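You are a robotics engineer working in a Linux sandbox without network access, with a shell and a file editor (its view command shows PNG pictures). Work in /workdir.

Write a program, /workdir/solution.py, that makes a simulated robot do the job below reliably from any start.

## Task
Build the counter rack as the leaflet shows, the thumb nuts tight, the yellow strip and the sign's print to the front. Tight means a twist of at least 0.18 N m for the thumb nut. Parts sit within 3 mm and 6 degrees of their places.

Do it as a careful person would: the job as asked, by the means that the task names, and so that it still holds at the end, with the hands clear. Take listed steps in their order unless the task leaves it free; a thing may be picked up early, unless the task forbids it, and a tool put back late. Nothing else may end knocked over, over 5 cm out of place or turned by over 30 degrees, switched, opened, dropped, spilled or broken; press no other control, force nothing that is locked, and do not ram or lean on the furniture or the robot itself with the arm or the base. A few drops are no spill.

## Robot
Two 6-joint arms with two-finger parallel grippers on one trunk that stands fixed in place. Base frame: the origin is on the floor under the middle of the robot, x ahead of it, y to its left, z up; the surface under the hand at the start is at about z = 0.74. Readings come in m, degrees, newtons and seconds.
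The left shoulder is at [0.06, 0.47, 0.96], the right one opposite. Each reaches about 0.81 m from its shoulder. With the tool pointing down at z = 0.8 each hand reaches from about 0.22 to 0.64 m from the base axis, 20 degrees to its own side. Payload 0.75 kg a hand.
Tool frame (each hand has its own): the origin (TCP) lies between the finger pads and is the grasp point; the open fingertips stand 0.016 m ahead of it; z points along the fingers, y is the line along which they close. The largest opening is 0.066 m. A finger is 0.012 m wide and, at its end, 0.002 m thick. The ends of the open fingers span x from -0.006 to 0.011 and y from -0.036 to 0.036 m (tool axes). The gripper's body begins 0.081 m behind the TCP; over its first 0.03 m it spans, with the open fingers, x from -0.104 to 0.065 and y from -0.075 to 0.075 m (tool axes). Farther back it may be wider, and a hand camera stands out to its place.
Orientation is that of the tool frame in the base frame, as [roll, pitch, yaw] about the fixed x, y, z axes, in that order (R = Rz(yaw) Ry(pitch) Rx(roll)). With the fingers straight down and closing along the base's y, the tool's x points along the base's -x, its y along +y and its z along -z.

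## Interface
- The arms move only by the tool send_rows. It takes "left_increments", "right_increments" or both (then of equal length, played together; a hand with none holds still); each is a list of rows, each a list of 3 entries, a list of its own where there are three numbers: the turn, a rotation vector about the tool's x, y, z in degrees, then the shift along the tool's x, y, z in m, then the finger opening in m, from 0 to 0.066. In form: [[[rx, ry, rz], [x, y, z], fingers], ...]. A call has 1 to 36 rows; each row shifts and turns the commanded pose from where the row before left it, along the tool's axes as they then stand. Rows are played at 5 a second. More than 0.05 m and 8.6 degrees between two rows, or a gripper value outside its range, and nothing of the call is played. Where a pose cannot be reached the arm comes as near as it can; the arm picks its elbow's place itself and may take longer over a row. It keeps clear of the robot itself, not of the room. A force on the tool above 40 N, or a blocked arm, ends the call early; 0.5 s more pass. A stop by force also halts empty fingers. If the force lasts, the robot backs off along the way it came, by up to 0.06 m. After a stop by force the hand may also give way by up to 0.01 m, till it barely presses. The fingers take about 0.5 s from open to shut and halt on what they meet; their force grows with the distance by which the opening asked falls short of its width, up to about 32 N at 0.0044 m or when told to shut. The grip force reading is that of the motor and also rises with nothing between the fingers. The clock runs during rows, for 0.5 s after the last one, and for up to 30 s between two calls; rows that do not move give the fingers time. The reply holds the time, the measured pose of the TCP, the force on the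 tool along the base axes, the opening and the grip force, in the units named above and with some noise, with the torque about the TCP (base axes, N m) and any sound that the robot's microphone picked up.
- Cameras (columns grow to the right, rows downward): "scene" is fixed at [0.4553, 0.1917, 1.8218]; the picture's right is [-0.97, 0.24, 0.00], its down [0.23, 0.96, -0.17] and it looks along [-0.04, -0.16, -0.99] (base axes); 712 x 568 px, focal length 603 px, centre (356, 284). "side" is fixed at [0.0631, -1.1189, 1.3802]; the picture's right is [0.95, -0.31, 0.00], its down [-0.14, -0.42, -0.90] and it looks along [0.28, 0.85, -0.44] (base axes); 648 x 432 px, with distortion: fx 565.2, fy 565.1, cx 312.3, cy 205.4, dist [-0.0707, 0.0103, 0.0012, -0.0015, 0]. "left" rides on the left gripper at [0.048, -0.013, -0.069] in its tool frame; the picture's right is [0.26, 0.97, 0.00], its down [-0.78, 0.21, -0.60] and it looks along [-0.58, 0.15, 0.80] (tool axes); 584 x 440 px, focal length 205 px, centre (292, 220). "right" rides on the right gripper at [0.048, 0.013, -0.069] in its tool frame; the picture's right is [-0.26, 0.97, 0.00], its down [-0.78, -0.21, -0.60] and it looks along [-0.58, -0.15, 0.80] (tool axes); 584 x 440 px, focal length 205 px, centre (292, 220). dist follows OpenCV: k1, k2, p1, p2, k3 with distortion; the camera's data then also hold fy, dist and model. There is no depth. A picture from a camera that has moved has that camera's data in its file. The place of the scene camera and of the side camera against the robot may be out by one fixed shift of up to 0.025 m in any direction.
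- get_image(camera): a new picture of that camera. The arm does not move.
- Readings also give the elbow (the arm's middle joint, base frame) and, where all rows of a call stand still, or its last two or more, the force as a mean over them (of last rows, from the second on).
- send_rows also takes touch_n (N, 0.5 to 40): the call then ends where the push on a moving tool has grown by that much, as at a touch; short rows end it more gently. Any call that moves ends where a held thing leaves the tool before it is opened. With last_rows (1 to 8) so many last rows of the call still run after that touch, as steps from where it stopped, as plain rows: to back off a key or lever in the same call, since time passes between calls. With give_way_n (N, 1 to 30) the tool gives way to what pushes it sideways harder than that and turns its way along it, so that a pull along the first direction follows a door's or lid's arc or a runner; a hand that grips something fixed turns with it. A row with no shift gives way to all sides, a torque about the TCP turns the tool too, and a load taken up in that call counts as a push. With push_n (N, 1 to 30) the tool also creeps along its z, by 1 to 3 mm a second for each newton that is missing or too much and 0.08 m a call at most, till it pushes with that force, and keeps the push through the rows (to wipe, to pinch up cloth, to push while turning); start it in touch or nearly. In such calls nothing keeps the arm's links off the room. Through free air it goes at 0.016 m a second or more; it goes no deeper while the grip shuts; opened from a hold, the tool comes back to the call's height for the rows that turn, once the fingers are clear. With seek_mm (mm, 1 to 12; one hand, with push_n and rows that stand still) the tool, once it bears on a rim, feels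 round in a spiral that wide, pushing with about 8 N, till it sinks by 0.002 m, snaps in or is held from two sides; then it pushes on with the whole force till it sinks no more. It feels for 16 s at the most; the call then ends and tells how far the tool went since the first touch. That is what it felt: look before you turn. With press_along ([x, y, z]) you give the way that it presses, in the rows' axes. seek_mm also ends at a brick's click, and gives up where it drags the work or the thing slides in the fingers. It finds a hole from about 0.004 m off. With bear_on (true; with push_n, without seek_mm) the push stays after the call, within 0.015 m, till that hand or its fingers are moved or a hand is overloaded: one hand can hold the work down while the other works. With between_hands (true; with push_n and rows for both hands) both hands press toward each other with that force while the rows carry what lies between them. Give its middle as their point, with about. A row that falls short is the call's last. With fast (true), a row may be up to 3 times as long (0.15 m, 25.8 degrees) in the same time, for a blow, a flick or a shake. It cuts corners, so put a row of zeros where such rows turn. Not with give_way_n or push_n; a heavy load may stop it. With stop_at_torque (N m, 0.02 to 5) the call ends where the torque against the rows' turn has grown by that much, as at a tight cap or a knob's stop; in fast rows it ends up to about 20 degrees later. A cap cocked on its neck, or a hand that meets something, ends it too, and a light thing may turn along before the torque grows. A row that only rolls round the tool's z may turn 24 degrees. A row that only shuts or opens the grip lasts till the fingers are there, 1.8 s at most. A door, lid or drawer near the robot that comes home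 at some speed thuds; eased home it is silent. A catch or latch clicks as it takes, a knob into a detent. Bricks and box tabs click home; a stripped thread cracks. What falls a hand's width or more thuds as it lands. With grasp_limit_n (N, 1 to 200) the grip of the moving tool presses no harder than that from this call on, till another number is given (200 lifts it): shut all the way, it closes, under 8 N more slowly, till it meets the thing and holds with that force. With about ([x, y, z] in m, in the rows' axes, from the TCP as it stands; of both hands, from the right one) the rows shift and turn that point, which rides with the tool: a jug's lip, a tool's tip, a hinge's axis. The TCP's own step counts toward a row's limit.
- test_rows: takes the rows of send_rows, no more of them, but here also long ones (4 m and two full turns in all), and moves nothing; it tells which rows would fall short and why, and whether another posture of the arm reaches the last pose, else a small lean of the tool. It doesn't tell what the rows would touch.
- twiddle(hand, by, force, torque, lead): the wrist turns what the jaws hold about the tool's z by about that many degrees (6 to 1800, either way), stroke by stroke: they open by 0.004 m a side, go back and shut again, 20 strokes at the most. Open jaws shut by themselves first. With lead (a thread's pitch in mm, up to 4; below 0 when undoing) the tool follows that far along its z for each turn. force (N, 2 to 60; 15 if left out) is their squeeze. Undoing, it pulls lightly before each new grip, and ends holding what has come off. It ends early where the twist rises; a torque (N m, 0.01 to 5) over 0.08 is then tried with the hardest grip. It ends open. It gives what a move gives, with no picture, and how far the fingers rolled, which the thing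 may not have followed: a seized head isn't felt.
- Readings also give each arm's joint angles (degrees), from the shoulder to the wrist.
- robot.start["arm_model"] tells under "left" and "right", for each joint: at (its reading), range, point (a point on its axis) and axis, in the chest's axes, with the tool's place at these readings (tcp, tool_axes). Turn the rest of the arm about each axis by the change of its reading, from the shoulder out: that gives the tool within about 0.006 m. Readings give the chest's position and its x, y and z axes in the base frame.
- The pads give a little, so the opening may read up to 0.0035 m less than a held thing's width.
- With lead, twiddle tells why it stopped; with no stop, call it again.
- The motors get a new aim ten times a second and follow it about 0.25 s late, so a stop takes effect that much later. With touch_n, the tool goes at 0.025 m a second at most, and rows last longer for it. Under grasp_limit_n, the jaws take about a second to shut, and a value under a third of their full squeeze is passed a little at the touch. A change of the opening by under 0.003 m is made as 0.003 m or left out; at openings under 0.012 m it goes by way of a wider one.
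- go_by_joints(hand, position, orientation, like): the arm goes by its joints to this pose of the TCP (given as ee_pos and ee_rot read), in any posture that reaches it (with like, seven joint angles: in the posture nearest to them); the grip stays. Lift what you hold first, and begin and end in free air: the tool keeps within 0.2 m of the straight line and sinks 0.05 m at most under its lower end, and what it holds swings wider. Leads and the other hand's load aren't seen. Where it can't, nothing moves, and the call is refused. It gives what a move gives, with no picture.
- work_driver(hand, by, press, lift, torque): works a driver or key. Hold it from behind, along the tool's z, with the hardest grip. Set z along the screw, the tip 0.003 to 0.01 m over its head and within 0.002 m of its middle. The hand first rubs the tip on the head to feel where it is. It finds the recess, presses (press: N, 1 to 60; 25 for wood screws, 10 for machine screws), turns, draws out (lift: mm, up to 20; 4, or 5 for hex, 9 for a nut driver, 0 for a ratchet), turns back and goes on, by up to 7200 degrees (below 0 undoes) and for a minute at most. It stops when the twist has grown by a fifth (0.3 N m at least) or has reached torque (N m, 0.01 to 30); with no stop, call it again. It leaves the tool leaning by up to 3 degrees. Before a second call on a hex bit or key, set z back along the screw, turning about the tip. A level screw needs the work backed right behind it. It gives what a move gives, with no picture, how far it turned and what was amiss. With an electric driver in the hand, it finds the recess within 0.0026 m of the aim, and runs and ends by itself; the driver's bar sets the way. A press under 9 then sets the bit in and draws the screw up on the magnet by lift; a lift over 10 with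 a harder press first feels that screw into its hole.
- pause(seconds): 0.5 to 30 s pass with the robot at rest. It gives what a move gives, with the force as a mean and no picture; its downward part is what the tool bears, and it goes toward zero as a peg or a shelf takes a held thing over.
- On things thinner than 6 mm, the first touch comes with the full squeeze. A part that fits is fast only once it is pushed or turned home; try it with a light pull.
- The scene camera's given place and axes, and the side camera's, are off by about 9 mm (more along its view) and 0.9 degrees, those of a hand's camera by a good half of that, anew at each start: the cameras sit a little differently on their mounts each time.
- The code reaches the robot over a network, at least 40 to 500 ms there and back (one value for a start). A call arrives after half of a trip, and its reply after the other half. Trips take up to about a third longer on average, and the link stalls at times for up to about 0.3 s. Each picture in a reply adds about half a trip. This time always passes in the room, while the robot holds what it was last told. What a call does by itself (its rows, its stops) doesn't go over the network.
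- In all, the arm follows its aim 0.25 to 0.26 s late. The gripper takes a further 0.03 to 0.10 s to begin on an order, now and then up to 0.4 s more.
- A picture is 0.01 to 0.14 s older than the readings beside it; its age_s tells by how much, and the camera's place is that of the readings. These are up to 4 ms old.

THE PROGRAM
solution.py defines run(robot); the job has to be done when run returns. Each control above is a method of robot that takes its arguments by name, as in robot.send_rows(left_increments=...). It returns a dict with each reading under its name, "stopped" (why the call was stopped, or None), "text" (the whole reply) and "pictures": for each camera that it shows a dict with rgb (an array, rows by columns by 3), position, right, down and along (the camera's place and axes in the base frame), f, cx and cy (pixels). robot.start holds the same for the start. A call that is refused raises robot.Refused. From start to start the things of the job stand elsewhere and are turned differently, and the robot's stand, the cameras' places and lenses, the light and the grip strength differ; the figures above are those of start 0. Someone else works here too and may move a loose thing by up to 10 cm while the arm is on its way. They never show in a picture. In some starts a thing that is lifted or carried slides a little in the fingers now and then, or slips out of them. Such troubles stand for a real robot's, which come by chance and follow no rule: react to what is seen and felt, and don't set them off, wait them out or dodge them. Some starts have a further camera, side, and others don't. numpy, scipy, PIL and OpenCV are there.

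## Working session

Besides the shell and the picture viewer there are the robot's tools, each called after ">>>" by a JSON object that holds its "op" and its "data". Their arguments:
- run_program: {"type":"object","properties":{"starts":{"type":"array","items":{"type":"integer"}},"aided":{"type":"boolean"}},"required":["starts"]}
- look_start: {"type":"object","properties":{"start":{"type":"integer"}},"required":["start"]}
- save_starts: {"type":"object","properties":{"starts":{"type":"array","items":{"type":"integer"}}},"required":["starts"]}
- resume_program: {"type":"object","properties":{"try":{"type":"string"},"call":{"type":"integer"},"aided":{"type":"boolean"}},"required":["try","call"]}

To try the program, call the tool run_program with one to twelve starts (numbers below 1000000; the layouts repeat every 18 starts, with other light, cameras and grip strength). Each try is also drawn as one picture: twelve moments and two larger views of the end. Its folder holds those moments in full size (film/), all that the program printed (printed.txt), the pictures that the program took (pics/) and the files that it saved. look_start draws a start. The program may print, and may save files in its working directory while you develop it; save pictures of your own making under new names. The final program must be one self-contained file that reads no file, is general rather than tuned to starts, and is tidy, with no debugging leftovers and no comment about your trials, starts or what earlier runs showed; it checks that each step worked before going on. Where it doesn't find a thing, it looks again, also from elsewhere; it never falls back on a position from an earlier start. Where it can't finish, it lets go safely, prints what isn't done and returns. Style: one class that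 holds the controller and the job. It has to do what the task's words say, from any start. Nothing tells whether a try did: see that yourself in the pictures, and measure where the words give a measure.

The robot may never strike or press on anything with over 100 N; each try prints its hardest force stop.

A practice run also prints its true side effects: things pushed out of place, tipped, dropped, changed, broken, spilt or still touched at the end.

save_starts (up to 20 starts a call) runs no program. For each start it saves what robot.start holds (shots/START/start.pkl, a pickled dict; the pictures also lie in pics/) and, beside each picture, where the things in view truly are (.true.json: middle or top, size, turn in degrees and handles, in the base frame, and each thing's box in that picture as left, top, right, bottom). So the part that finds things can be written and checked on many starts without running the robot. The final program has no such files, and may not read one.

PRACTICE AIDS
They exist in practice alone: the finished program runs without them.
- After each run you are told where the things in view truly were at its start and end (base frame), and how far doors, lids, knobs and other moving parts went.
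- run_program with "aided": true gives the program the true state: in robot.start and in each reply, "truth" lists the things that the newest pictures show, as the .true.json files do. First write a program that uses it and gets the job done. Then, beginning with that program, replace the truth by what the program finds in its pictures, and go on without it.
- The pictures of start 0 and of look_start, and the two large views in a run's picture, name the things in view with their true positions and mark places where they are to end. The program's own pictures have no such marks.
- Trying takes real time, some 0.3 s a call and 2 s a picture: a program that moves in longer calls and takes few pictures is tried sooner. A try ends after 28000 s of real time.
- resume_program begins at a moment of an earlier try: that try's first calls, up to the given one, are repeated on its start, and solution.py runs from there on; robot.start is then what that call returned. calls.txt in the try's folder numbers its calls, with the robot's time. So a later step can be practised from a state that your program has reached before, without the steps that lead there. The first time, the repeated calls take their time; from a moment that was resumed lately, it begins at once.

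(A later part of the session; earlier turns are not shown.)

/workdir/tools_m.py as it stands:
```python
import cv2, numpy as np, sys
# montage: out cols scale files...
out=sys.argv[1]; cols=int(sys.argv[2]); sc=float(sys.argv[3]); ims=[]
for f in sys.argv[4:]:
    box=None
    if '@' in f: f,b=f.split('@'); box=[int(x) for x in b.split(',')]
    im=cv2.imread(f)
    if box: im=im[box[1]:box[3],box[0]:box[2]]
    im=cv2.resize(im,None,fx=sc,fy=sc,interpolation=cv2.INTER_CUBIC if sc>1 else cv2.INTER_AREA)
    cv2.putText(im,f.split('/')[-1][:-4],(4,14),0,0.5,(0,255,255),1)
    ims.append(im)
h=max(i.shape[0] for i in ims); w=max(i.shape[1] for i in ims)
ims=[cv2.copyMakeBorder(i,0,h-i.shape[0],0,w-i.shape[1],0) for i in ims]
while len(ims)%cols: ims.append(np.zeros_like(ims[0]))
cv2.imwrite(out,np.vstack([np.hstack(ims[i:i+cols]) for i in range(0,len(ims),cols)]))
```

View /workdir/runs/028_start14/film.png

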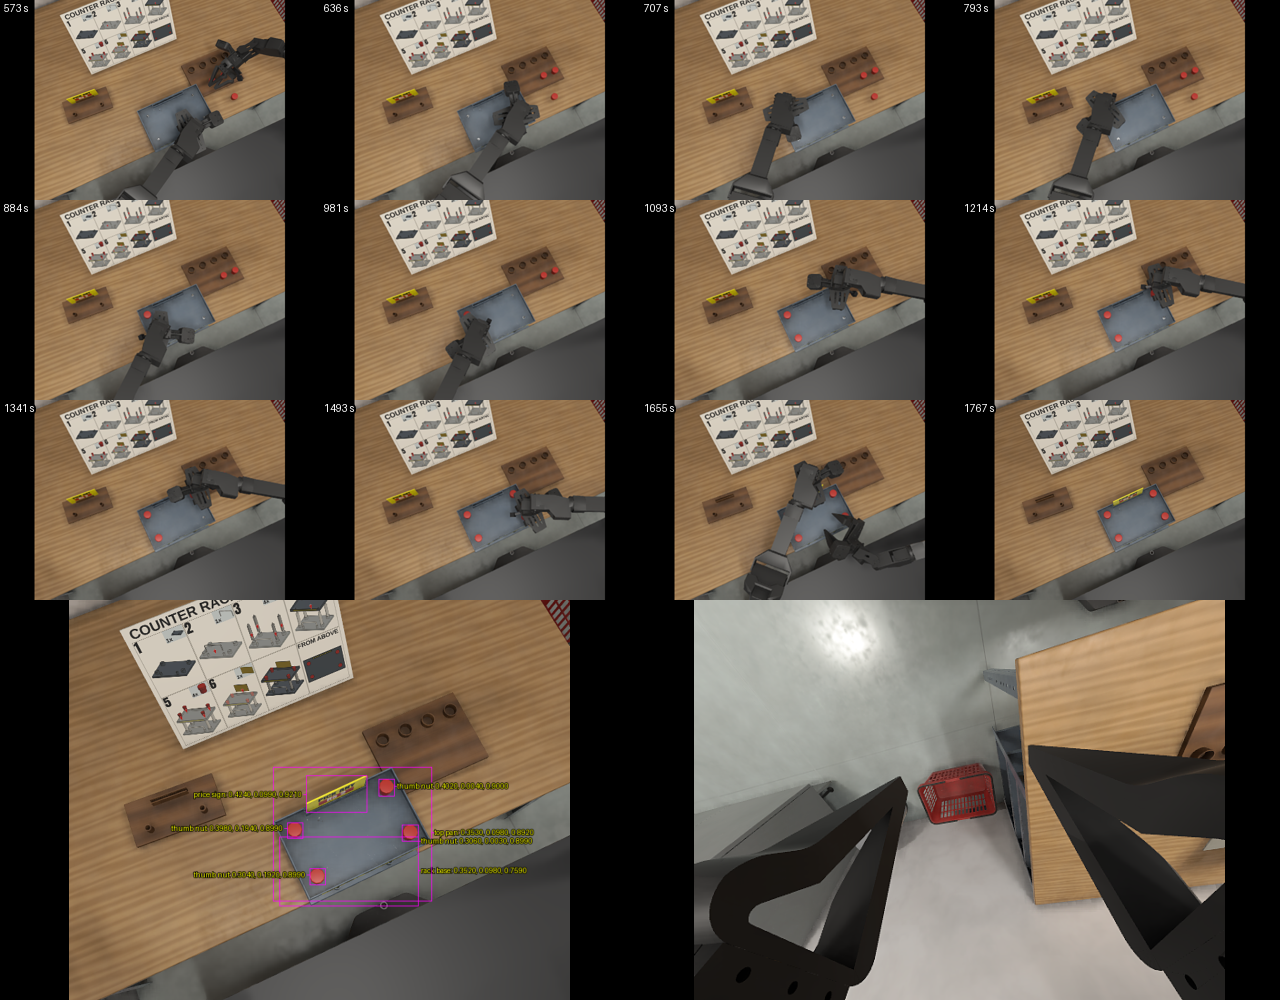

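```bash
cd /workdir/runs/028_start14; grep -v -E "  fit|settle|SURVEY" log.txt | cut -c1-200 | sed 's/array//; s/  */ /g' | awk '/twist/{t=t" "$3; next} {if(t){print "  twists" t; t=""}; print}'
```

```text
[0] ===== nut 1 t 0 cpu 0
[0] PICK nut right cost 0.5 lean 5 5 [43. 43. 79. -4. 54. 45.] [66. 49. 40. -3. 87. 36.] to [0.3045 0.0542 0.8829]
[9] held [ 0. -0.2 -2. -0.9 -1.2 -0. ] open 0.0264 [([0.449, -0.125, 0.785], 90.0, 1, [0.769, 0.801])]
[21] nut examined True [1, -2, -2] tilt 0 [([0.307, 0.055, 0.899], 120.0, 0, [0.884, 0.915])]
[21] PICK nut left cost 0.1 lean 0 0 [-59. 29. 77. -0. 75. -44.] [-39. 19. 90. -0. 70. 21.] to [0.3988 0.1918 0.8896]
[28] held [-1.3 0.2 0.9 1. 0.6 0.2] open 0.0262 [([0.306, 0.055, 0.915], 120.0, 0, [0.899, 0.93])]
[30] stud [-0.8 0.5 0. ]
[37] DIP top [404. 194.8 893.4] rest [ 1.7 -1. -1.9] F [0.0, 0.7, 10.9] (([-100.1, 53.8, 170. ]), 'tilt', 1, 'yaw', 164, [0.894, 0.925])
[40] stud [ 1.4 -0.5 0. ]
[47] DIP top [399.4 190.8 891.5] rest [ 0.4 -1.2 -4. ] F [3.8, -5.2, 15.4] (([-94.2, 48.7, 165. ]), 'tilt', 0, 'yaw', 164, [0.89, 0.921])
[52] regrip z [ 0.0004 -0.0001 0.0336] F [-10.0, 9.1, -2.7] T 0.06 (([-95.2, 48.7, 165. ]), 'tilt', 0, 'yaw', 164, [0.89, 0.921])
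[55] regrip z [-0.0002 0.0005 0.0338] F [5.1, -3.8, 19.0] T 0.04 (([-95.2, 47.7, 164. ]), 'tilt', 0, 'yaw', -136, [0.889, 0.92])
[58] regrip z [-0.0003 0.001 0.0342] F [0.8, -0.7, 15.0] T 0.07 (([-95.2, 47.7, 164. ]), 'tilt', 0, 'yaw', -75, [0.888, 0.919])
[61] regrip z [-0.0005 0.0009 0.0346] F [-2.1, 1.6, 14.9] T 0.02 (([-95.2, 47.7, 163. ]), 'tilt', 0, 'yaw', -15, [0.887, 0.918])
[64] regrip z [-0.0004 0.0007 0.0349] F [2.2, -0.5, 17.5] T 0.05 (([-95.2, 46.7, 162. ]), 'tilt', 0, 'yaw', 46, [0.886, 0.918])
[67] regrip z [-0.0006 0.0009 0.0353] F [0.4, 1.5, 14.6] T 0.07 (([-96.2, 46.7, 161. ]), 'tilt', 0, 'yaw', 106, [0.886, 0.917])
[70] regrip z [-0.0005 0.0007 0.0352] F [2.3, -1.0, 16.4] T 0.13 (([-95.2, 46.7, 160. ]), 'tilt', 0, 'yaw', 167, [0.885, 0.916])
[73] regrip z [-0.0008 0.0005 0.0347] F [1.2, -0.2, 15.2] T 0.01 (([-95.2, 46.7, 160. ]), 'tilt', 0, 'yaw', -132, [0.884, 0.915])
[75] STOP send_rows stopped in row 8 (left hand): the torque grew by the amount asked; the commanded pose is now the measured one
[76] regrip z [-0.0009 -0.0002 0.035 ] F [4.3, -3.5, 3.8] T -0.15 (([-95.2, 46.7, 159. ]), 'tilt', 0, 'yaw', 144, [0.884, 0.915])
  twists 0.27 0.27 0.32
[83] CHECKPOINT nut1
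[83] ===== nut 2 t 800.8 cpu 8
[83] PICK nut right cost 0.6 lean 5 5 [ 45. 28. 112. -0. 35. 0.] [66. 49. 41. -3. 86. 36.] to [0.3033 0.0539 0.8835]
[90] held [-0.6 -0.4 -2.6 -0.9 1.3 -0.1] open 0.0264 [([0.348, -0.182, 0.774], -69.0, 0, [0.758, 0.789])]
[104] nut examined True [1, -2, -3] tilt 0 [([0.307, 0.056, 0.9], -85.0, 0, [0.884, 0.915])]
[104] PICK nut left cost 0.1 lean 0 0 [-59. 29. 77. -0. 74. -44.] [-49. 8. 107. -0. 65. 71.] to [0.3028 0.1889 0.89 ]
[111] held [-0.7 -0.2 -0.1 0.2 -1. 0.3] open 0.0262 [([0.307, 0.055, 0.913], -85.0, 0, [0.898, 0.929])]
[113] stud [-1.7 -1.1 0. ]
[118] DIP top [308.5 186.4 892.7] rest [ 1.7 -0.6 -0.4] F [-0.2, -1.1, 12.2] (([-90., -43., 169.]), 'tilt', 1, 'yaw', -100, [0.894, 0.925])
[121] stud [1.7 0.9 0. ]
[125] DIP top [304.1 190.8 892.2] rest [ 2.4 -2.5 0.1] F [3.2, -5.0, 21.1] (([-94.8, -47.4, 169. ]), 'tilt', 1, 'yaw', -101, [0.894, 0.925])
[128] stud [1.7 0.8 0. ]
[132] DIP top [305.8 191.6 892.2] rest [ 2.7 -2.5 0.3] F [2.7, -3.4, 19.5] (([-95.6, -44.7, 169. ]), 'tilt', 1, 'yaw', -102, [0.894, 0.925])
[135] stud [ 0.7 -0.6 0. ]
[138] DIP top [308.3 191. 892.2] rest [ 3. -2.5 0.2] F [3.0, -3.9, 21.5] (([-95.5, -42.7, 169. ]), 'tilt', 1, 'yaw', -102, [0.894, 0.925])
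[141] stud [0.8 0.5 0. ]
[144] DIP top [305.5 191.5 892.2] rest [ 2.3 -2.6 0. ] F [3.0, -5.1, 21.8] (([-95.7, -46.7, 169. ]), 'tilt', 1, 'yaw', -102, [0.894, 0.925])
[147] stud [-0.9 -3.7 0. ]
[153] DIP top [307.3 189.4 892.2] rest [-0. -0.2 -3.6] F [2.0, -3.8, 17.0] (([-93.8, -45.4, 165. ]), 'tilt', 2, 'yaw', -101, [0.89, 0.921])
[158] regrip z [-0.0003 0.0002 0.0341] F [6.9, -8.0, -0.6] T -0.01 (([-94.8, -45.4, 166. ]), 'tilt', 2, 'yaw', -101, [0.89, 0.922])
[161] regrip z [-0.0018 0.001 0.0337] F [-0.2, -0.6, 15.3] T 0.07 (([-93.9, -48.4, 165. ]), 'tilt', 0, 'yaw', -40, [0.889, 0.92])
[164] regrip z [-0.0017 0.0011 0.0337] F [1.0, -0.5, 16.3] T 0.13 (([-94.9, -48.4, 164. ]), 'tilt', 0, 'yaw', 21, [0.888, 0.919])
[167] regrip z [-0.0016 0.0017 0.0334] F [0.9, -1.5, 17.2] T 0.15 (([-93.9, -49.4, 163. ]), 'tilt', 0, 'yaw', 82, [0.887, 0.918])
[170] regrip z [-0.0016 0.0013 0.0337] F [1.3, -1.9, 17.2] T 0.08 (([-93.9, -48.4, 162. ]), 'tilt', 0, 'yaw', 142, [0.886, 0.918])
[173] regrip z [-0.0014 0.001 0.034 ] F [1.3, -0.5, 17.2] T 0.12 (([-94.9, -49.4, 161. ]), 'tilt', 0, 'yaw', -157, [0.886, 0.917])
[176] regrip z [-0.0017 0.0012 0.034 ] F [1.1, -0.7, 15.1] T 0.07 (([-94.9, -50.4, 160. ]), 'tilt', 0, 'yaw', -98, [0.885, 0.916])
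[179] regrip z [-0.0007 0.0008 0.0341] F [2.1, -2.6, 16.8] T 0.05 (([-93.9, -48.4, 160. ]), 'tilt', 0, 'yaw', -37, [0.884, 0.915])
[181] STOP send_rows stopped in row 8 (left hand): the torque grew by the amount asked; the commanded pose is now the measured one
[182] regrip z [-0.0028 0.0009 0.0347] F [-0.9, -0.1, 4.9] T -0.21 (([-94.8, -47.4, 160. ]), 'tilt', 0, 'yaw', -112, [0.884, 0.915])
  twists 0.28 0.18 0.24 0.21 0.26 0.25 0.27 0.25 0.32
[195] CHECKPOINT nut2
[195] ===== nut 3 t 1059.2 cpu 15
[195] PICK nut right cost 0.3 lean 0 5 [ 31. 34. 96. -0. 49. -14.] [54. 48. 42. -0. 85. -6.] to [0.4014 0.0017 0.8866]
[203] held [-0.7 -0.2 -0.9 -0. 0.7 -0.1] open 0.0262 [([0.451, -0.237, 0.784], 90.0, 1, [0.768, 0.8])]
[207] stud [ 0.1 -0.2 0. ]
[213] DIP top [394. 7.7 893.8] rest [ 0.5 0.4 -1.9] F [8.5, 11.8, 0.1] (([ 90., 42., 170.]), 'tilt', 5, 'yaw', -165, [0.893, 0.927])
[216] stud [-2. -1.8 0. ]
[223] DIP top [398. 2.4 892. ] rest [ 1.3 0.8 -1.1] F [3.4, 4.5, 4.6] (([ 95., 47., 168.]), 'tilt', 5, 'yaw', -165, [0.891, 0.926])
[226] stud [-0.3 -1.3 0. ]
[232] DIP top [397.7 1.1 892. ] rest [ 2.9 1.6 -1. ] F [8.4, 13.1, 13.7] (([ 96.8, 47.3, 169. ]), 'tilt', 6, 'yaw', -166, [0.891, 0.926])
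[235] stud [0.8 0. 0. ]
[239] DIP top [400.3 1.1 892. ] rest [ 0.6 -0.3 -0.8] F [-4.9, -6.3, 2.4] (([ 97., 49., 169.]), 'tilt', 6, 'yaw', -165, [0.892, 0.926])
[242] stud [0.1 0.4 0. ]
[247] DIP top [396.8 1.5 892. ] rest [ 1.2 1.4 -0.6] F [3.0, 3.1, 11.5] (([ 96.8, 43.3, 169. ]), 'tilt', 6, 'yaw', -166, [0.892, 0.926])
[250] stud [1.1 1.1 0. ]
[255] DIP top [400.6 4.1 892. ] rest [ 0.6 0.3 -3.1] F [13.6, 20.5, 1.8] (([ 94., 49., 166.]), 'tilt', 5, 'yaw', -165, [0.889, 0.923])
[260] regrip z [-0.0008 -0.0021 0.0378] F [-9.3, -14.2, -3.1] T 0.02 (([ 93., 50., 165.]), 'tilt', 0, 'yaw', -166, [0.89, 0.921])
[263] regrip z [-0.0017 -0.004 0.0408] F [9.1, 13.6, 18.4] T 0.05 (([ 95., 49., 165.]), 'tilt', 1, 'yaw', -104, [0.889, 0.92])
[266] regrip z [-0.0009 -0.004 0.0398] F [8.7, 13.1, 18.1] T 0.05 (([ 96., 50., 164.]), 'tilt', 1, 'yaw', -43, [0.888, 0.919])
[269] regrip z [-0.0017 -0.0043 0.0394] F [1.7, 0.6, 12.6] T 0.02 (([ 97., 49., 163.]), 'tilt', 1, 'yaw', 20, [0.887, 0.919])
[272] regrip z [-0.0014 -0.0038 0.0394] F [0.5, -0.2, 12.0] T 0.09 (([ 97., 49., 162.]), 'tilt', 1, 'yaw', 79, [0.886, 0.918])
[275] regrip z [-0.0018 -0.0036 0.0398] F [-4.1, -5.8, 10.9] T 0.03 (([ 97., 50., 161.]), 'tilt', 1, 'yaw', 144, [0.886, 0.917])
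[278] regrip z [-0.0014 -0.0032 0.041 ] F [8.3, 13.1, 18.6] T 0.04 (([ 96., 49., 160.]), 'tilt', 1, 'yaw', -158, [0.885, 0.916])
[279] FAULT the fingers don't hold the nut ['fit_nut', 'tighten', 'regrip', 'regrip', 'check_grip']
[292] regrip z [-0.0027 -0.0038 0.0311] F [14.0, 19.9, 1.5] T 0.03 (([ 93., 46., 161.]), 'tilt', 2, 'yaw', -161, [0.885, 0.917])
[294] STOP send_rows stopped in row 21 (right hand): the torque grew by the amount asked; the commanded pose is now the measured one
[295] regrip z [ 0.0017 -0.0064 0.0315] F [5.0, 8.7, 3.4] T -0.06 (([ 96.8, 45.3, 160. ]), 'tilt', 1, 'yaw', -23, [0.884, 0.916])
  twists 0.07 0.10 0.12 0.11 0.12 0.11 0.18 0.20 0.20 0.21 0.23 0.16 0.23 0.18 0.22 0.22 0.26 0.25 0.29 0.29 0.27 0.22 0.29 0.24 0.24 0.27 0.28 0.30
[327] CHECKPOINT nut3
[327] ===== nut 4 t 1342.9 cpu 19
[327] PICK nut right cost 0.1 lean 0 0 [36. 39. 87. -0. 54. 6.] [ 62. 38. 59. -0. 83. -58.] to [ 0.3048 -0.0001 0.889 ]
[336] held [-1.5 -0.5 -1.7 -1.2 0.5 -0.3] open 0.0262 [([0.45, -0.18, 0.784], 90.0, 1, [0.769, 0.8])]
[338] stud [-0.5 0.3 0. ]
[344] DIP top [297.9 -1. 892.7] rest [ 1.5 1.4 -1.4] F [2.1, 3.8, 8.5] (([ 97.1, -53.7, 169. ]), 'tilt', 1, 'yaw', -91, [0.894, 0.925])
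[347] stud [-0.9 -3.9 0. ]
[353] DIP top [303.1 -1.4 891.5] rest [ 1.5 2.1 -0.1] F [-1.3, -1.3, 7.2] (([ 97.2, -48.7, 169. ]), 'tilt', 1, 'yaw', -91, [0.893, 0.925])
[356] stud [0.4 0.5 0. ]
[360] DIP top [303.5 -0.9 891.5] rest [ 1.6 1.8 -0.1] F [3.3, 7.4, 15.7] (([ 96.2, -48.7, 169. ]), 'tilt', 1, 'yaw', -91, [0.894, 0.925])
[363] stud [3.4 3.1 0. ]
[367] DIP top [308.7 2.2 891.5] rest [0.9 0.6 0. ] F [-4.1, -9.0, 7.0] (([ 95.3, -43.7, 169. ]), 'tilt', 1, 'yaw', -91, [0.894, 0.925])
[370] stud [-0.3 3.5 0. ]
[378] DIP top [304.8 5.7 891.5] rest [ 0.8 -0.5 -3.9] F [4.3, 7.6, 14.7] (([ 92.2, -47.6, 165. ]), 'tilt', 1, 'yaw', -91, [0.89, 0.921])
[383] regrip z [-0.0002 -0.0001 0.0351] F [-8.1, -15.7, -1.9] T -0.03 (([ 92.2, -47.6, 166. ]), 'tilt', 1, 'yaw', -91, [0.89, 0.921])
[386] regrip z [-0.0017 -0.0017 0.0333] F [2.7, 7.2, 16.4] T 0.03 (([ 94.2, -48.7, 165. ]), 'tilt', 0, 'yaw', -30, [0.889, 0.92])
[389] regrip z [-0.0014 -0.001 0.0341] F [-2.3, -4.9, 12.3] T 0.03 (([ 95.2, -48.7, 164. ]), 'tilt', 0, 'yaw', 32, [0.888, 0.919])
[392] regrip z [-0.0011 -0.0008 0.0355] F [-1.0, 0.0, 16.9] T 0.0 (([ 95.2, -47.7, 163. ]), 'tilt', 0, 'yaw', 94, [0.887, 0.918])
[395] regrip z [-0.0013 -0.0009 0.036 ] F [3.4, 8.8, 18.5] T 0.02 (([ 94.2, -48.7, 162. ]), 'tilt', 0, 'yaw', 155, [0.887, 0.918])
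[398] regrip z [-0.0014 -0.0008 0.0372] F [3.0, 7.5, 17.4] T 0.04 (([ 95.2, -47.7, 161. ]), 'tilt', 0, 'yaw', -144, [0.886, 0.917])
[401] regrip z [-0.001 -0.0001 0.0397] F [0.7, 1.8, 18.1] T 0.0 (([ 96.2, -47.7, 160. ]), 'tilt', 1, 'yaw', -84, [0.885, 0.916])
[404] regrip z [-0.0009 -0.0006 0.0397] F [-4.8, -8.7, 12.4] T 0.04 (([ 95.2, -47.7, 160. ]), 'tilt', 0, 'yaw', -22, [0.884, 0.915])
[406] STOP send_rows stopped in row 6 (right hand): the torque grew by the amount asked; the commanded pose is now the measured one
[407] regrip z [ 0.001 -0.0035 0.0405] F [2.5, 6.6, 4.5] T -0.09 (([ 93.1, -49.6, 160. ]), 'tilt', 0, 'yaw', -78, [0.884, 0.915])
  twists 0.14 0.10 0.17 0.15 0.18 0.23 0.20 0.25 0.29 0.29 0.08
[420] regrip z [ 0.0038 -0.004 0.0381] F [-0.4, -4.8, 16.7] T 0.08 (([ 94.2, -48.7, 159. ]), 'tilt', 0, 'yaw', -116, [0.884, 0.915])
[422] STOP send_rows stopped in row 3 (right hand): the torque grew by the amount asked; the commanded pose is now the measured one
[423] regrip z [ 0.0033 -0.0002 0.0385] F [4.6, 8.4, 2.2] T -0.2 (([ 94.2, -48.7, 159. ]), 'tilt', 0, 'yaw', -118, [0.884, 0.915])
  twists 0.23 0.32
[429] CHECKPOINT nut4
[429] ===== the sign t 1575.7 cpu 21
[433] PICK sign left cost 0.1 lean 1 0 [-8. 50. 56. 1. 74. 84.] [-46. 35. 58. 0. 87. 43.] to [0.4213 0.0996 0.883 ]
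[441] held [-0.1 -0.4 0.6 0.5 -1.7 1. ] open 0.0018 [([0.609, 0.405, 0.826], -94.0, 0, [0.788, 0.863])]
[444] WATCHER True [-0.19 -0.0808 0.0962] 64
[453] miss sign [ 0.8 0.6 30.9 1.3 0.6 0.5] TRUE (([ -2.7, 75.1, 210. ]), 'tilt', 1, 'yaw', 1, [0.912, 0.988])
[458] miss sign [-0.5 -0.3 24.1 -0.9 -0.3 -0.4] TRUE (([ -3.7, 75.1, 203. ]), 'tilt', 1, 'yaw', 0, [0.906, 0.981])
[461] miss sign [-0.5 -1.4 21.2 -0.6 -0.4 -0.5] TRUE (([ -3.7, 75.1, 200. ]), 'tilt', 1, 'yaw', 0, [0.903, 0.978])
[470] miss sign [-0.1 0.5 24.5 0.3 0. 0.1] TRUE (([ -1.7, 75. , 204. ]), 'tilt', 1, 'yaw', 0, [0.906, 0.982])
[473] miss sign [ 0.6 0. 21.1 0.5 -0.5 0. ] TRUE (([ -0.7, 75. , 200. ]), 'tilt', 0, 'yaw', 1, [0.903, 0.978])
[480] miss sign [-1. 1.4 24.7 0. -0.1 -0.1] TRUE (([ -4.7, 76.1, 204. ]), 'tilt', 1, 'yaw', 1, [0.906, 0.982])
[483] miss sign [-2.6 0.2 24.3 -0. -0.1 1.1] TRUE (([ -3.7, 74.1, 204. ]), 'tilt', 1, 'yaw', 1, [0.906, 0.981])
[487] miss sign [ 0.4 -1.2 23.2 -0.3 -0.6 -0.9] TRUE (([ -0.7, 73. , 202. ]), 'tilt', 1, 'yaw', 0, [0.905, 0.98])
[491] miss sign [-0.1 -1.1 25. 0.4 -0.3 0.8] TRUE (([ -1.7, 74. , 204. ]), 'tilt', 0, 'yaw', 1, [0.907, 0.982])
[494] miss sign [ 0.7 -0.5 21.1 1.4 -0.3 0.6] TRUE (([ -0.7, 75. , 200. ]), 'tilt', 0, 'yaw', 1, [0.903, 0.978])
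[502] miss sign [-0.1 -0.5 25.1 -0.3 -0.4 -0.6] TRUE (([ 1.3, 76. , 204. ]), 'tilt', 1, 'yaw', 0, [0.907, 0.982])
[505] miss sign [ 0.5 -0.7 20.9 -0.2 -0.4 -0.3] TRUE (([ 2.3, 75. , 200. ]), 'tilt', 1, 'yaw', 0, [0.903, 0.978])
[512] miss sign [ 0. 0.9 23.1 -1.8 -0.5 -0.8] TRUE (([ 0.3, 72. , 203. ]), 'tilt', 1, 'yaw', 1, [0.905, 0.981])
[517] miss sign [ 0.7 0. 23. 0. -0.2 -0.3] TRUE (([ 0.2, 69. , 203. ]), 'tilt', 1, 'yaw', 2, [0.905, 0.981])
[520] miss sign [ 1.2 1.2 18.5 1.7 1.9 0.1] TRUE (([ 2.2, 68. , 199. ]), 'tilt', 2, 'yaw', 1, [0.899, 0.978])
[530] miss sign [-0.1 -0.4 23.4 1.1 0.1 0. ] TRUE (([ 0.3, 75. , 203. ]), 'tilt', 0, 'yaw', 1, [0.905, 0.981])
[533] miss sign [ 0.9 -0.7 20.9 1.2 -0.4 -0. ] TRUE (([ 0.3, 75. , 200. ]), 'tilt', 0, 'yaw', 0, [0.903, 0.978])
[539] miss sign [-0.2 -0.7 22.7 -0.8 0.2 0.2] TRUE (([ 2.3, 72. , 202. ]), 'tilt', 2, 'yaw', 1, [0.904, 0.98])
[543] miss sign [-0.4 0.1 1.9 -0.8 -0.2 0.1] TRUE (([ 1.3, 72. , 181. ]), 'tilt', 2, 'yaw', 0, [0.884, 0.959])
[547] miss sign [ 0.4 -0.8 1.1 -3. -0.6 -0.6] TRUE (([ 0.2, 71. , 181. ]), 'tilt', 0, 'yaw', 0, [0.884, 0.959])
[547] CHECKPOINT thesign
[547] ===== clearing the hands t 1755.0 cpu 53
[549] CHECKPOINT clearingthehands
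```

```bash
cd /workdir/runs/028_start14; python3 ../../tools_m.py ../../tmp/a.png 7 0.85 s[0-9]*.jpg; grep -E "settle|DIP" log.txt | sed -n 1,60p | cut -c1-110 | sed 's/  */ /g'
```

```text
[5] settle right True 1 [-1.1 -0.6 -1.7] -> [ 0.2 -0.9 0.1] [ 0.2 -0.2 -0.1]
[24] settle left True 0 [-0.3 -0.3 -0.6] -> [-0.3 -0.3 -0.6] [0. 0.1 0.3]
[35] settle left True 4 [-0. 0.9 -0.4] -> [ 0.5 0.1 -0.2] [-0. -0.3 -0. ]
[37] DIP top [404. 194.8 893.4] rest [ 1.7 -1. -1.9] F [0.0, 0.7, 10.9] (array([-100.1, 53.8, 170. ]), 't
[45] settle left True 4 [-0.5 0.2 -0.4] -> [-0.2 -0.3 -0.9] [-0. 0.2 0.1]
[47] DIP top [399.4 190.8 891.5] rest [ 0.4 -1.2 -4. ] F [3.8, -5.2, 15.4] (array([-94.2, 48.7, 165. ]), 'til
[86] settle right True 0 [ 0.6 0.6 -1.3] -> [ 0.6 0.6 -1.3] [-0.1 0. -0. ]
[107] settle left True 0 [-0.3 -0.3 -1.4] -> [-0.3 -0.3 -1.4] [0.1 0.2 0.2]
[116] settle left True 2 [ 0.1 1.1 -1.6] -> [0.4 0.2 0.8] [-0.4 -0.1 0.4]
[118] DIP top [308.5 186.4 892.7] rest [ 1.7 -0.6 -0.4] F [-0.2, -1.1, 12.2] (array([-90., -43., 169.]), 'tilt
[123] settle left True 1 [ 1.1 -0.5 1.4] -> [0.1 0.4 0.2] [ 0.1 -0. -0.3]
[125] DIP top [304.1 190.8 892.2] rest [ 2.4 -2.5 0.1] F [3.2, -5.0, 21.1] (array([-94.8, -47.4, 169. ]), 'ti
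[130] settle left True 1 [-0.9 -0.5 0.2] -> [ 0. 0.5 -0.2] [ 0.1 -0. -0.4]
[132] DIP top [305.8 191.6 892.2] rest [ 2.7 -2.5 0.3] F [2.7, -3.4, 19.5] (array([-95.6, -44.7, 169. ]), 'ti
[136] settle left True 0 [ 0.1 0.3 -0.7] -> [ 0.1 0.3 -0.7] [0.2 0.2 0.1]
[138] DIP top [308.3 191. 892.2] rest [ 3. -2.5 0.2] F [3.0, -3.9, 21.5] (array([-95.5, -42.7, 169. ]), 'ti
[142] settle left True 0 [-0.2 0.2 -0. ] -> [-0.2 0.2 -0. ] [ 0.1 0.2 -0.1]
[144] DIP top [305.5 191.5 892.2] rest [ 2.3 -2.6 0. ] F [3.0, -5.1, 21.8] (array([-95.7, -46.7, 169. ]), 'ti
[151] settle left True 3 [-0.9 -0. -0.5] -> [-0.3 -0.2 0.8] [0. 0.3 0.2]
[153] DIP top [307.3 189.4 892.2] rest [-0. -0.2 -3.6] F [2.0, -3.8, 17.0] (array([-93.8, -45.4, 165. ]), 'ti
[199] settle right True 1 [ 2.2 -0.2 -1.5] -> [ 0.4 -0.4 -0.9] [-0.1 0.1 -0.1]
[211] settle right True 3 [ 1.6 -1. -2.7] -> [ 0.2 -0.2 2.1] [-0.1 0. 0.1]
[213] DIP top [394. 7.7 893.8] rest [ 0.5 0.4 -1.9] F [8.5, 11.8, 0.1] (array([ 90., 42., 170.]), 'tilt',
[221] settle right True 4 [-0.2 0.6 5.7] -> [0.1 0.5 0.8] [-0. -0.2 -0.2]
[223] DIP top [398. 2.4 892. ] rest [ 1.3 0.8 -1.1] F [3.4, 4.5, 4.6] (array([ 95., 47., 168.]), 'tilt', 
[230] settle right True 3 [-0.8 0.3 5.5] -> [ 0.2 -0.5 -1.7] [-0.2 0.2 -0. ]
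[232] DIP top [397.7 1.1 892. ] rest [ 2.9 1.6 -1. ] F [8.4, 13.1, 13.7] (array([ 96.8, 47.3, 169. ]), 'ti
[237] settle right True 1 [1.9 0.5 5. ] -> [-0.1 -0.5 -1.5] [-0.1 -0. 0. ]
[239] DIP top [400.3 1.1 892. ] rest [ 0.6 -0.3 -0.8] F [-4.9, -6.3, 2.4] (array([ 97., 49., 169.]), 'tilt'
[245] settle right True 2 [-1.6 0.5 3.5] -> [-0.4 -0.5 -2.5] [-0.2 0. 0. ]
[247] DIP top [396.8 1.5 892. ] rest [ 1.2 1.4 -0.6] F [3.0, 3.1, 11.5] (array([ 96.8, 43.3, 169. ]), 'til
[253] settle right True 2 [ 0.5 -0.3 3.8] -> [0.2 0.1 1.8] [ 0.1 -0.1 0.3]
[255] DIP top [400.6 4.1 892. ] rest [ 0.6 0.3 -3.1] F [13.6, 20.5, 1.8] (array([ 94., 49., 166.]), 'tilt'
[290] settle right True 2 [ 4.1 0.5 -1.1] -> [0.3 0.1 2.1] [-0.2 0.1 0.2]
[332] settle right True 1 [-1.6 0.1 -1.3] -> [ 0. 0.6 -0.7] [ 0.1 -0.1 -0.2]
[342] settle right True 3 [1.3 0.6 4.2] -> [ 0.7 -0.2 2.8] [ 0.3 -0.2 0. ]
[344] DIP top [297.9 -1. 892.7] rest [ 1.5 1.4 -1.4] F [2.1, 3.8, 8.5] (array([ 97.1, -53.7, 169. ]), 'tilt
[351] settle right True 3 [0.8 0.4 4.9] -> [-0.2 -0.3 -0.4] [ 0.3 -0.1 0.1]
[353] DIP top [303.1 -1.4 891.5] rest [ 1.5 2.1 -0.1] F [-1.3, -1.3, 7.2] (array([ 97.2, -48.7, 169. ]), 'ti
[358] settle right True 1 [ 0.4 -0.3 2.4] -> [-0.5 0.3 -0.3] [-0. -0.1 0.2]
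[360] DIP top [303.5 -0.9 891.5] rest [ 1.6 1.8 -0.1] F [3.3, 7.4, 15.7] (array([ 96.2, -48.7, 169. ]), 'til
[365] settle right True 1 [-0.8 0.5 -0. ] -> [0.2 0.1 0.7] [ 0.3 -0.5 0.1]
[367] DIP top [308.7 2.2 891.5] rest [0.9 0.6 0. ] F [-4.1, -9.0, 7.0] (array([ 95.3, -43.7, 169. ]), 'tilt'
[376] settle right True 5 [-0.1 1.5 4.1] -> [-0.2 -0. -0.5] [-0.1 -0.1 -0.1]
[378] DIP top [304.8 5.7 891.5] rest [ 0.8 -0.5 -3.9] F [4.3, 7.6, 14.7] (array([ 92.2, -47.6, 165. ]), 'til
[437] settle left True 1 [0.2 1.2 0.1] -> [-0.7 -0.4 -1.8] [ 0. 0.2 -0.3]
[451] settle left True 3 [-0.2 -1.1 0.3] -> [ 0.5 -0.5 -1. ] [-0.2 -0. -0.1]
[456] settle left True 2 [0.1 1. 0.1] -> [ 0.5 -0.1 -0.1] [-0. -0. -0.1]
[468] settle left True 3 [-0.9 -1.5 1.8] -> [0.8 0. 0.3] [ 0.1 -0.1 0. ]
[478] settle left True 1 [-0.3 0.7 -1.2] -> [ 0.6 -0.2 0.8] [-0.1 -0.3 -0.1]
[481] settle left True 0 [ 0.6 -0.2 0.1] -> [ 0.6 -0.2 0.1] [-0.2 -0.1 -0.1]
[485] settle left True 1 [ 1.6 -0.3 1.2] -> [-0.5 -0.3 0. ] [-0.2 0.2 -0. ]
[489] settle left True 1 [-0.6 -0.3 1.4] -> [-0.2 0.2 0.1] [-0.2 -0.1 0.2]
[500] settle left True 2 [1.6 0.3 0.1] -> [-0.1 -0.1 1.5] [-0. 0.2 -0. ]
[510] settle left True 1 [-0.2 -0.2 -1.8] -> [-0.7 0. -0.4] [-0.2 -0.1 -0.1]
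[515] settle left True 2 [-1.8 0. -0.2] -> [-0.6 -0.4 -1. ] [-0.1 0.2 0.2]
[528] settle left True 4 [ 0.5 -0.4 6.4] -> [ 0.5 0.1 -0.6] [ 0.1 -0.2 0.3]
[537] settle left True 0 [-0.3 -0.2 -0.9] -> [-0.3 -0.2 -0.9] [-0. 0.3 0.1]
```

View /workdir/tmp/a.png

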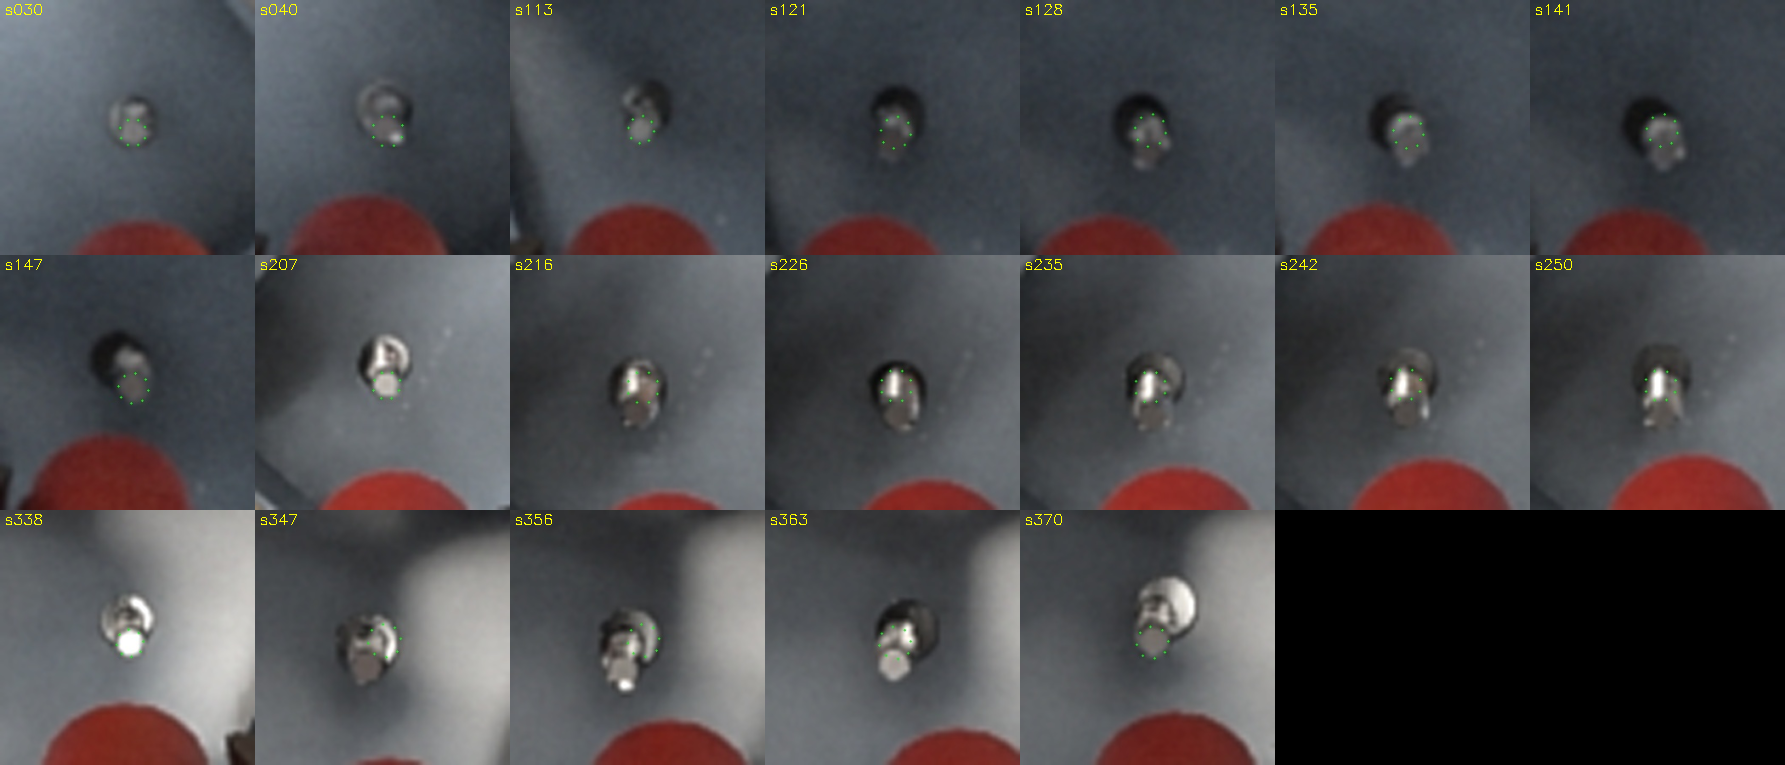

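```bash
cd /workdir/runs/028_start14; grep -E "^\[4(3[3-9]|[4-6][0-9])\]" log.txt | cut -c1-150 | sed 's/  */ /g'; python3 ../../tools_m.py ../../tmp/a.png 2 0.85 v457_sign.jpg v457_pan.jpg v458_sign.jpg v458_pan.jpg
```

```text
[433] fit left sign 116 0.93 strain 1.7 [-0. 2.5 -2. -0.1 -0.2 0.6] sd [0.2 0.3 0.4]
[433] fit left sign 84 0.95 strain 1.5 [-0.2 -2.4 -1.7 0.1 0.1 1.1] sd [0.2 0.4 0.4]
[433] PICK sign left cost 0.1 lean 1 0 [-8. 50. 56. 1. 74. 84.] [-46. 35. 58. 0. 87. 43.] to [0.4213 0.0996 0.883 ]
[435] fit left sign 68 0.77 strain 1.3 [-1.8 -2.4 0.7 0.1 -0.1 -1.5] sd [0.7 0.3 1.4]
[437] settle left True 1 [0.2 1.2 0.1] -> [-0.7 -0.4 -1.8] [ 0. 0.2 -0.3]
[441] fit left sign 58 0.88 strain 1.3 [ 2.3 -1.2 -0.7 -0.6 -1.6 -1.4] sd [0.7 0.2 2. ]
[441] held [-0.1 -0.4 0.6 0.5 -1.7 1. ] open 0.0018 [([0.609, 0.405, 0.826], -94.0, 0, [0.788, 0.863])]
[444] fit right pan 214 0.73 strain 1.3 [ 4.3 2.3 -4.5 -0.8 -1.1 -0.1] sd [0.8 0.3 0.2]
[444] WATCHER True [-0.19 -0.0808 0.0962] 64
[446] fit left sign 65 0.98 strain 0.6 [-0.3 -0. -0.2 0. 0.6 0.4] sd [0.4 0.2 1.3]
[446] fit left pan 74 0.82 strain 2.4 [ 0.1 5. 3.2 -0.4 -0. -0.5] sd [4.4 0.4 0.7]
[447] fit right pan 221 0.74 strain 0.4 [0.1 0. 0. 0. 0.1 0. ] sd [0.3 0.2 0.2]
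[447] fit right sign 49 0.29 strain 3.8 [-1.7 0.9 5.2 0.3 0.7 -0.9] sd [0.6 0.8 0.3]
[451] settle left True 3 [-0.2 -1.1 0.3] -> [ 0.5 -0.5 -1. ] [-0.2 -0. -0.1]
[452] fit left sign 64 0.97 strain 0.8 [-0.6 0.5 0. 0.3 1.1 0.4] sd [0.4 0.2 1.4]
[452] fit left pan 66 0.59 strain 0.4 [ 0.3 0.2 -0.3 -0.1 -0.1 0. ] sd [0.9 0.2 0.4]
[453] fit right pan 221 0.75 strain 0.1 [-0. 0. -0. 0. -0. 0.] sd [0.3 0.2 0.2]
[453] fit right sign 108 0.62 strain 4.7 [ 0.9 0. 7.5 0.9 -0.4 0.2] sd [0.5 0.6 0.2]
[453] miss sign [ 0.8 0.6 30.9 1.3 0.6 0.5] TRUE (array([ -2.7, 75.1, 210. ]), 'tilt', 1, 'yaw', 1, [0.912, 0.988])
[456] settle left True 2 [0.1 1. 0.1] -> [ 0.5 -0.1 -0.1] [-0. -0. -0.1]
[457] fit left sign 61 0.95 strain 1.1 [ 0.4 -1.1 -0.7 -0.6 -0.2 -0.3] sd [0.4 0.2 1.3]
[457] fit left pan 63 0.59 strain 0.7 [ 0.8 0.1 0.2 0.1 -0.2 0.1] sd [0.9 0.2 0.4]
[458] fit right pan 185 0.67 strain 0.3 [ 0.3 0. -0.1 0. -0. -0. ] sd [0.4 0.2 0.2]
[458] fit right sign 113 0.65 strain 1.7 [-0.3 0.9 1.3 -0.2 -0.3 0.1] sd [0.5 0.6 0.2]
[458] miss sign [-0.5 -0.3 24.1 -0.9 -0.3 -0.4] TRUE (array([ -3.7, 75.1, 203. ]), 'tilt', 1, 'yaw', 0, [0.906, 0.981])
[460] fit left sign 64 0.98 strain 1.0 [-1. -0.3 -0.5 -0. 1.1 0.4] sd [0.4 0.2 1.4]
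[460] fit left pan 62 0.6 strain 0.6 [ 0.4 0.8 0.6 0.1 -0.1 0.1] sd [1. 0.2 0.4]
[461] fit right pan 179 0.66 strain 0.4 [ 0.1 0.1 -0.1 -0.1 0.1 0. ] sd [0.3 0.2 0.2]
[461] fit right sign 103 0.59 strain 2.1 [ 1. -0.8 1.1 -0.3 -0.5 -0.5] sd [0.5 0.6 0.2]
[461] miss sign [-0.5 -1.4 21.2 -0.6 -0.4 -0.5] TRUE (array([ -3.7, 75.1, 200. ]), 'tilt', 1, 'yaw', 0, [0.903, 0.978])
[463] fit left sign 62 0.95 strain 0.6 [-0. 0.2 -0.4 0.4 0.4 0.2] sd [0.4 0.2 1.4]
[463] fit left pan 65 0.57 strain 0.5 [ 0.3 -0.4 0.5 -0.1 -0.1 0. ] sd [2.3 0.2 0.4]
[464] fit right pan 188 0.7 strain 0.3 [-0.2 -0.1 0.2 -0. -0. 0. ] sd [0.4 0.2 0.2]
[464] fit right sign 112 0.64 strain 2.0 [ 0.3 1.2 0.7 0.3 -0.3 -0. ] sd [0.4 0.5 0.2]
[468] settle left True 3 [-0.9 -1.5 1.8] -> [0.8 0. 0.3] [ 0.1 -0.1 0. ]
[469] fit left sign 63 0.98 strain 0.6 [-0.9 0.5 -0.3 0.6 0.7 -0.1] sd [0.4 0.2 1.4]
[469] fit left pan 63 0.58 strain 0.5 [ 0.4 0.5 -0. 0.1 -0.2 0.1] sd [1. 0.2 0.4]
```

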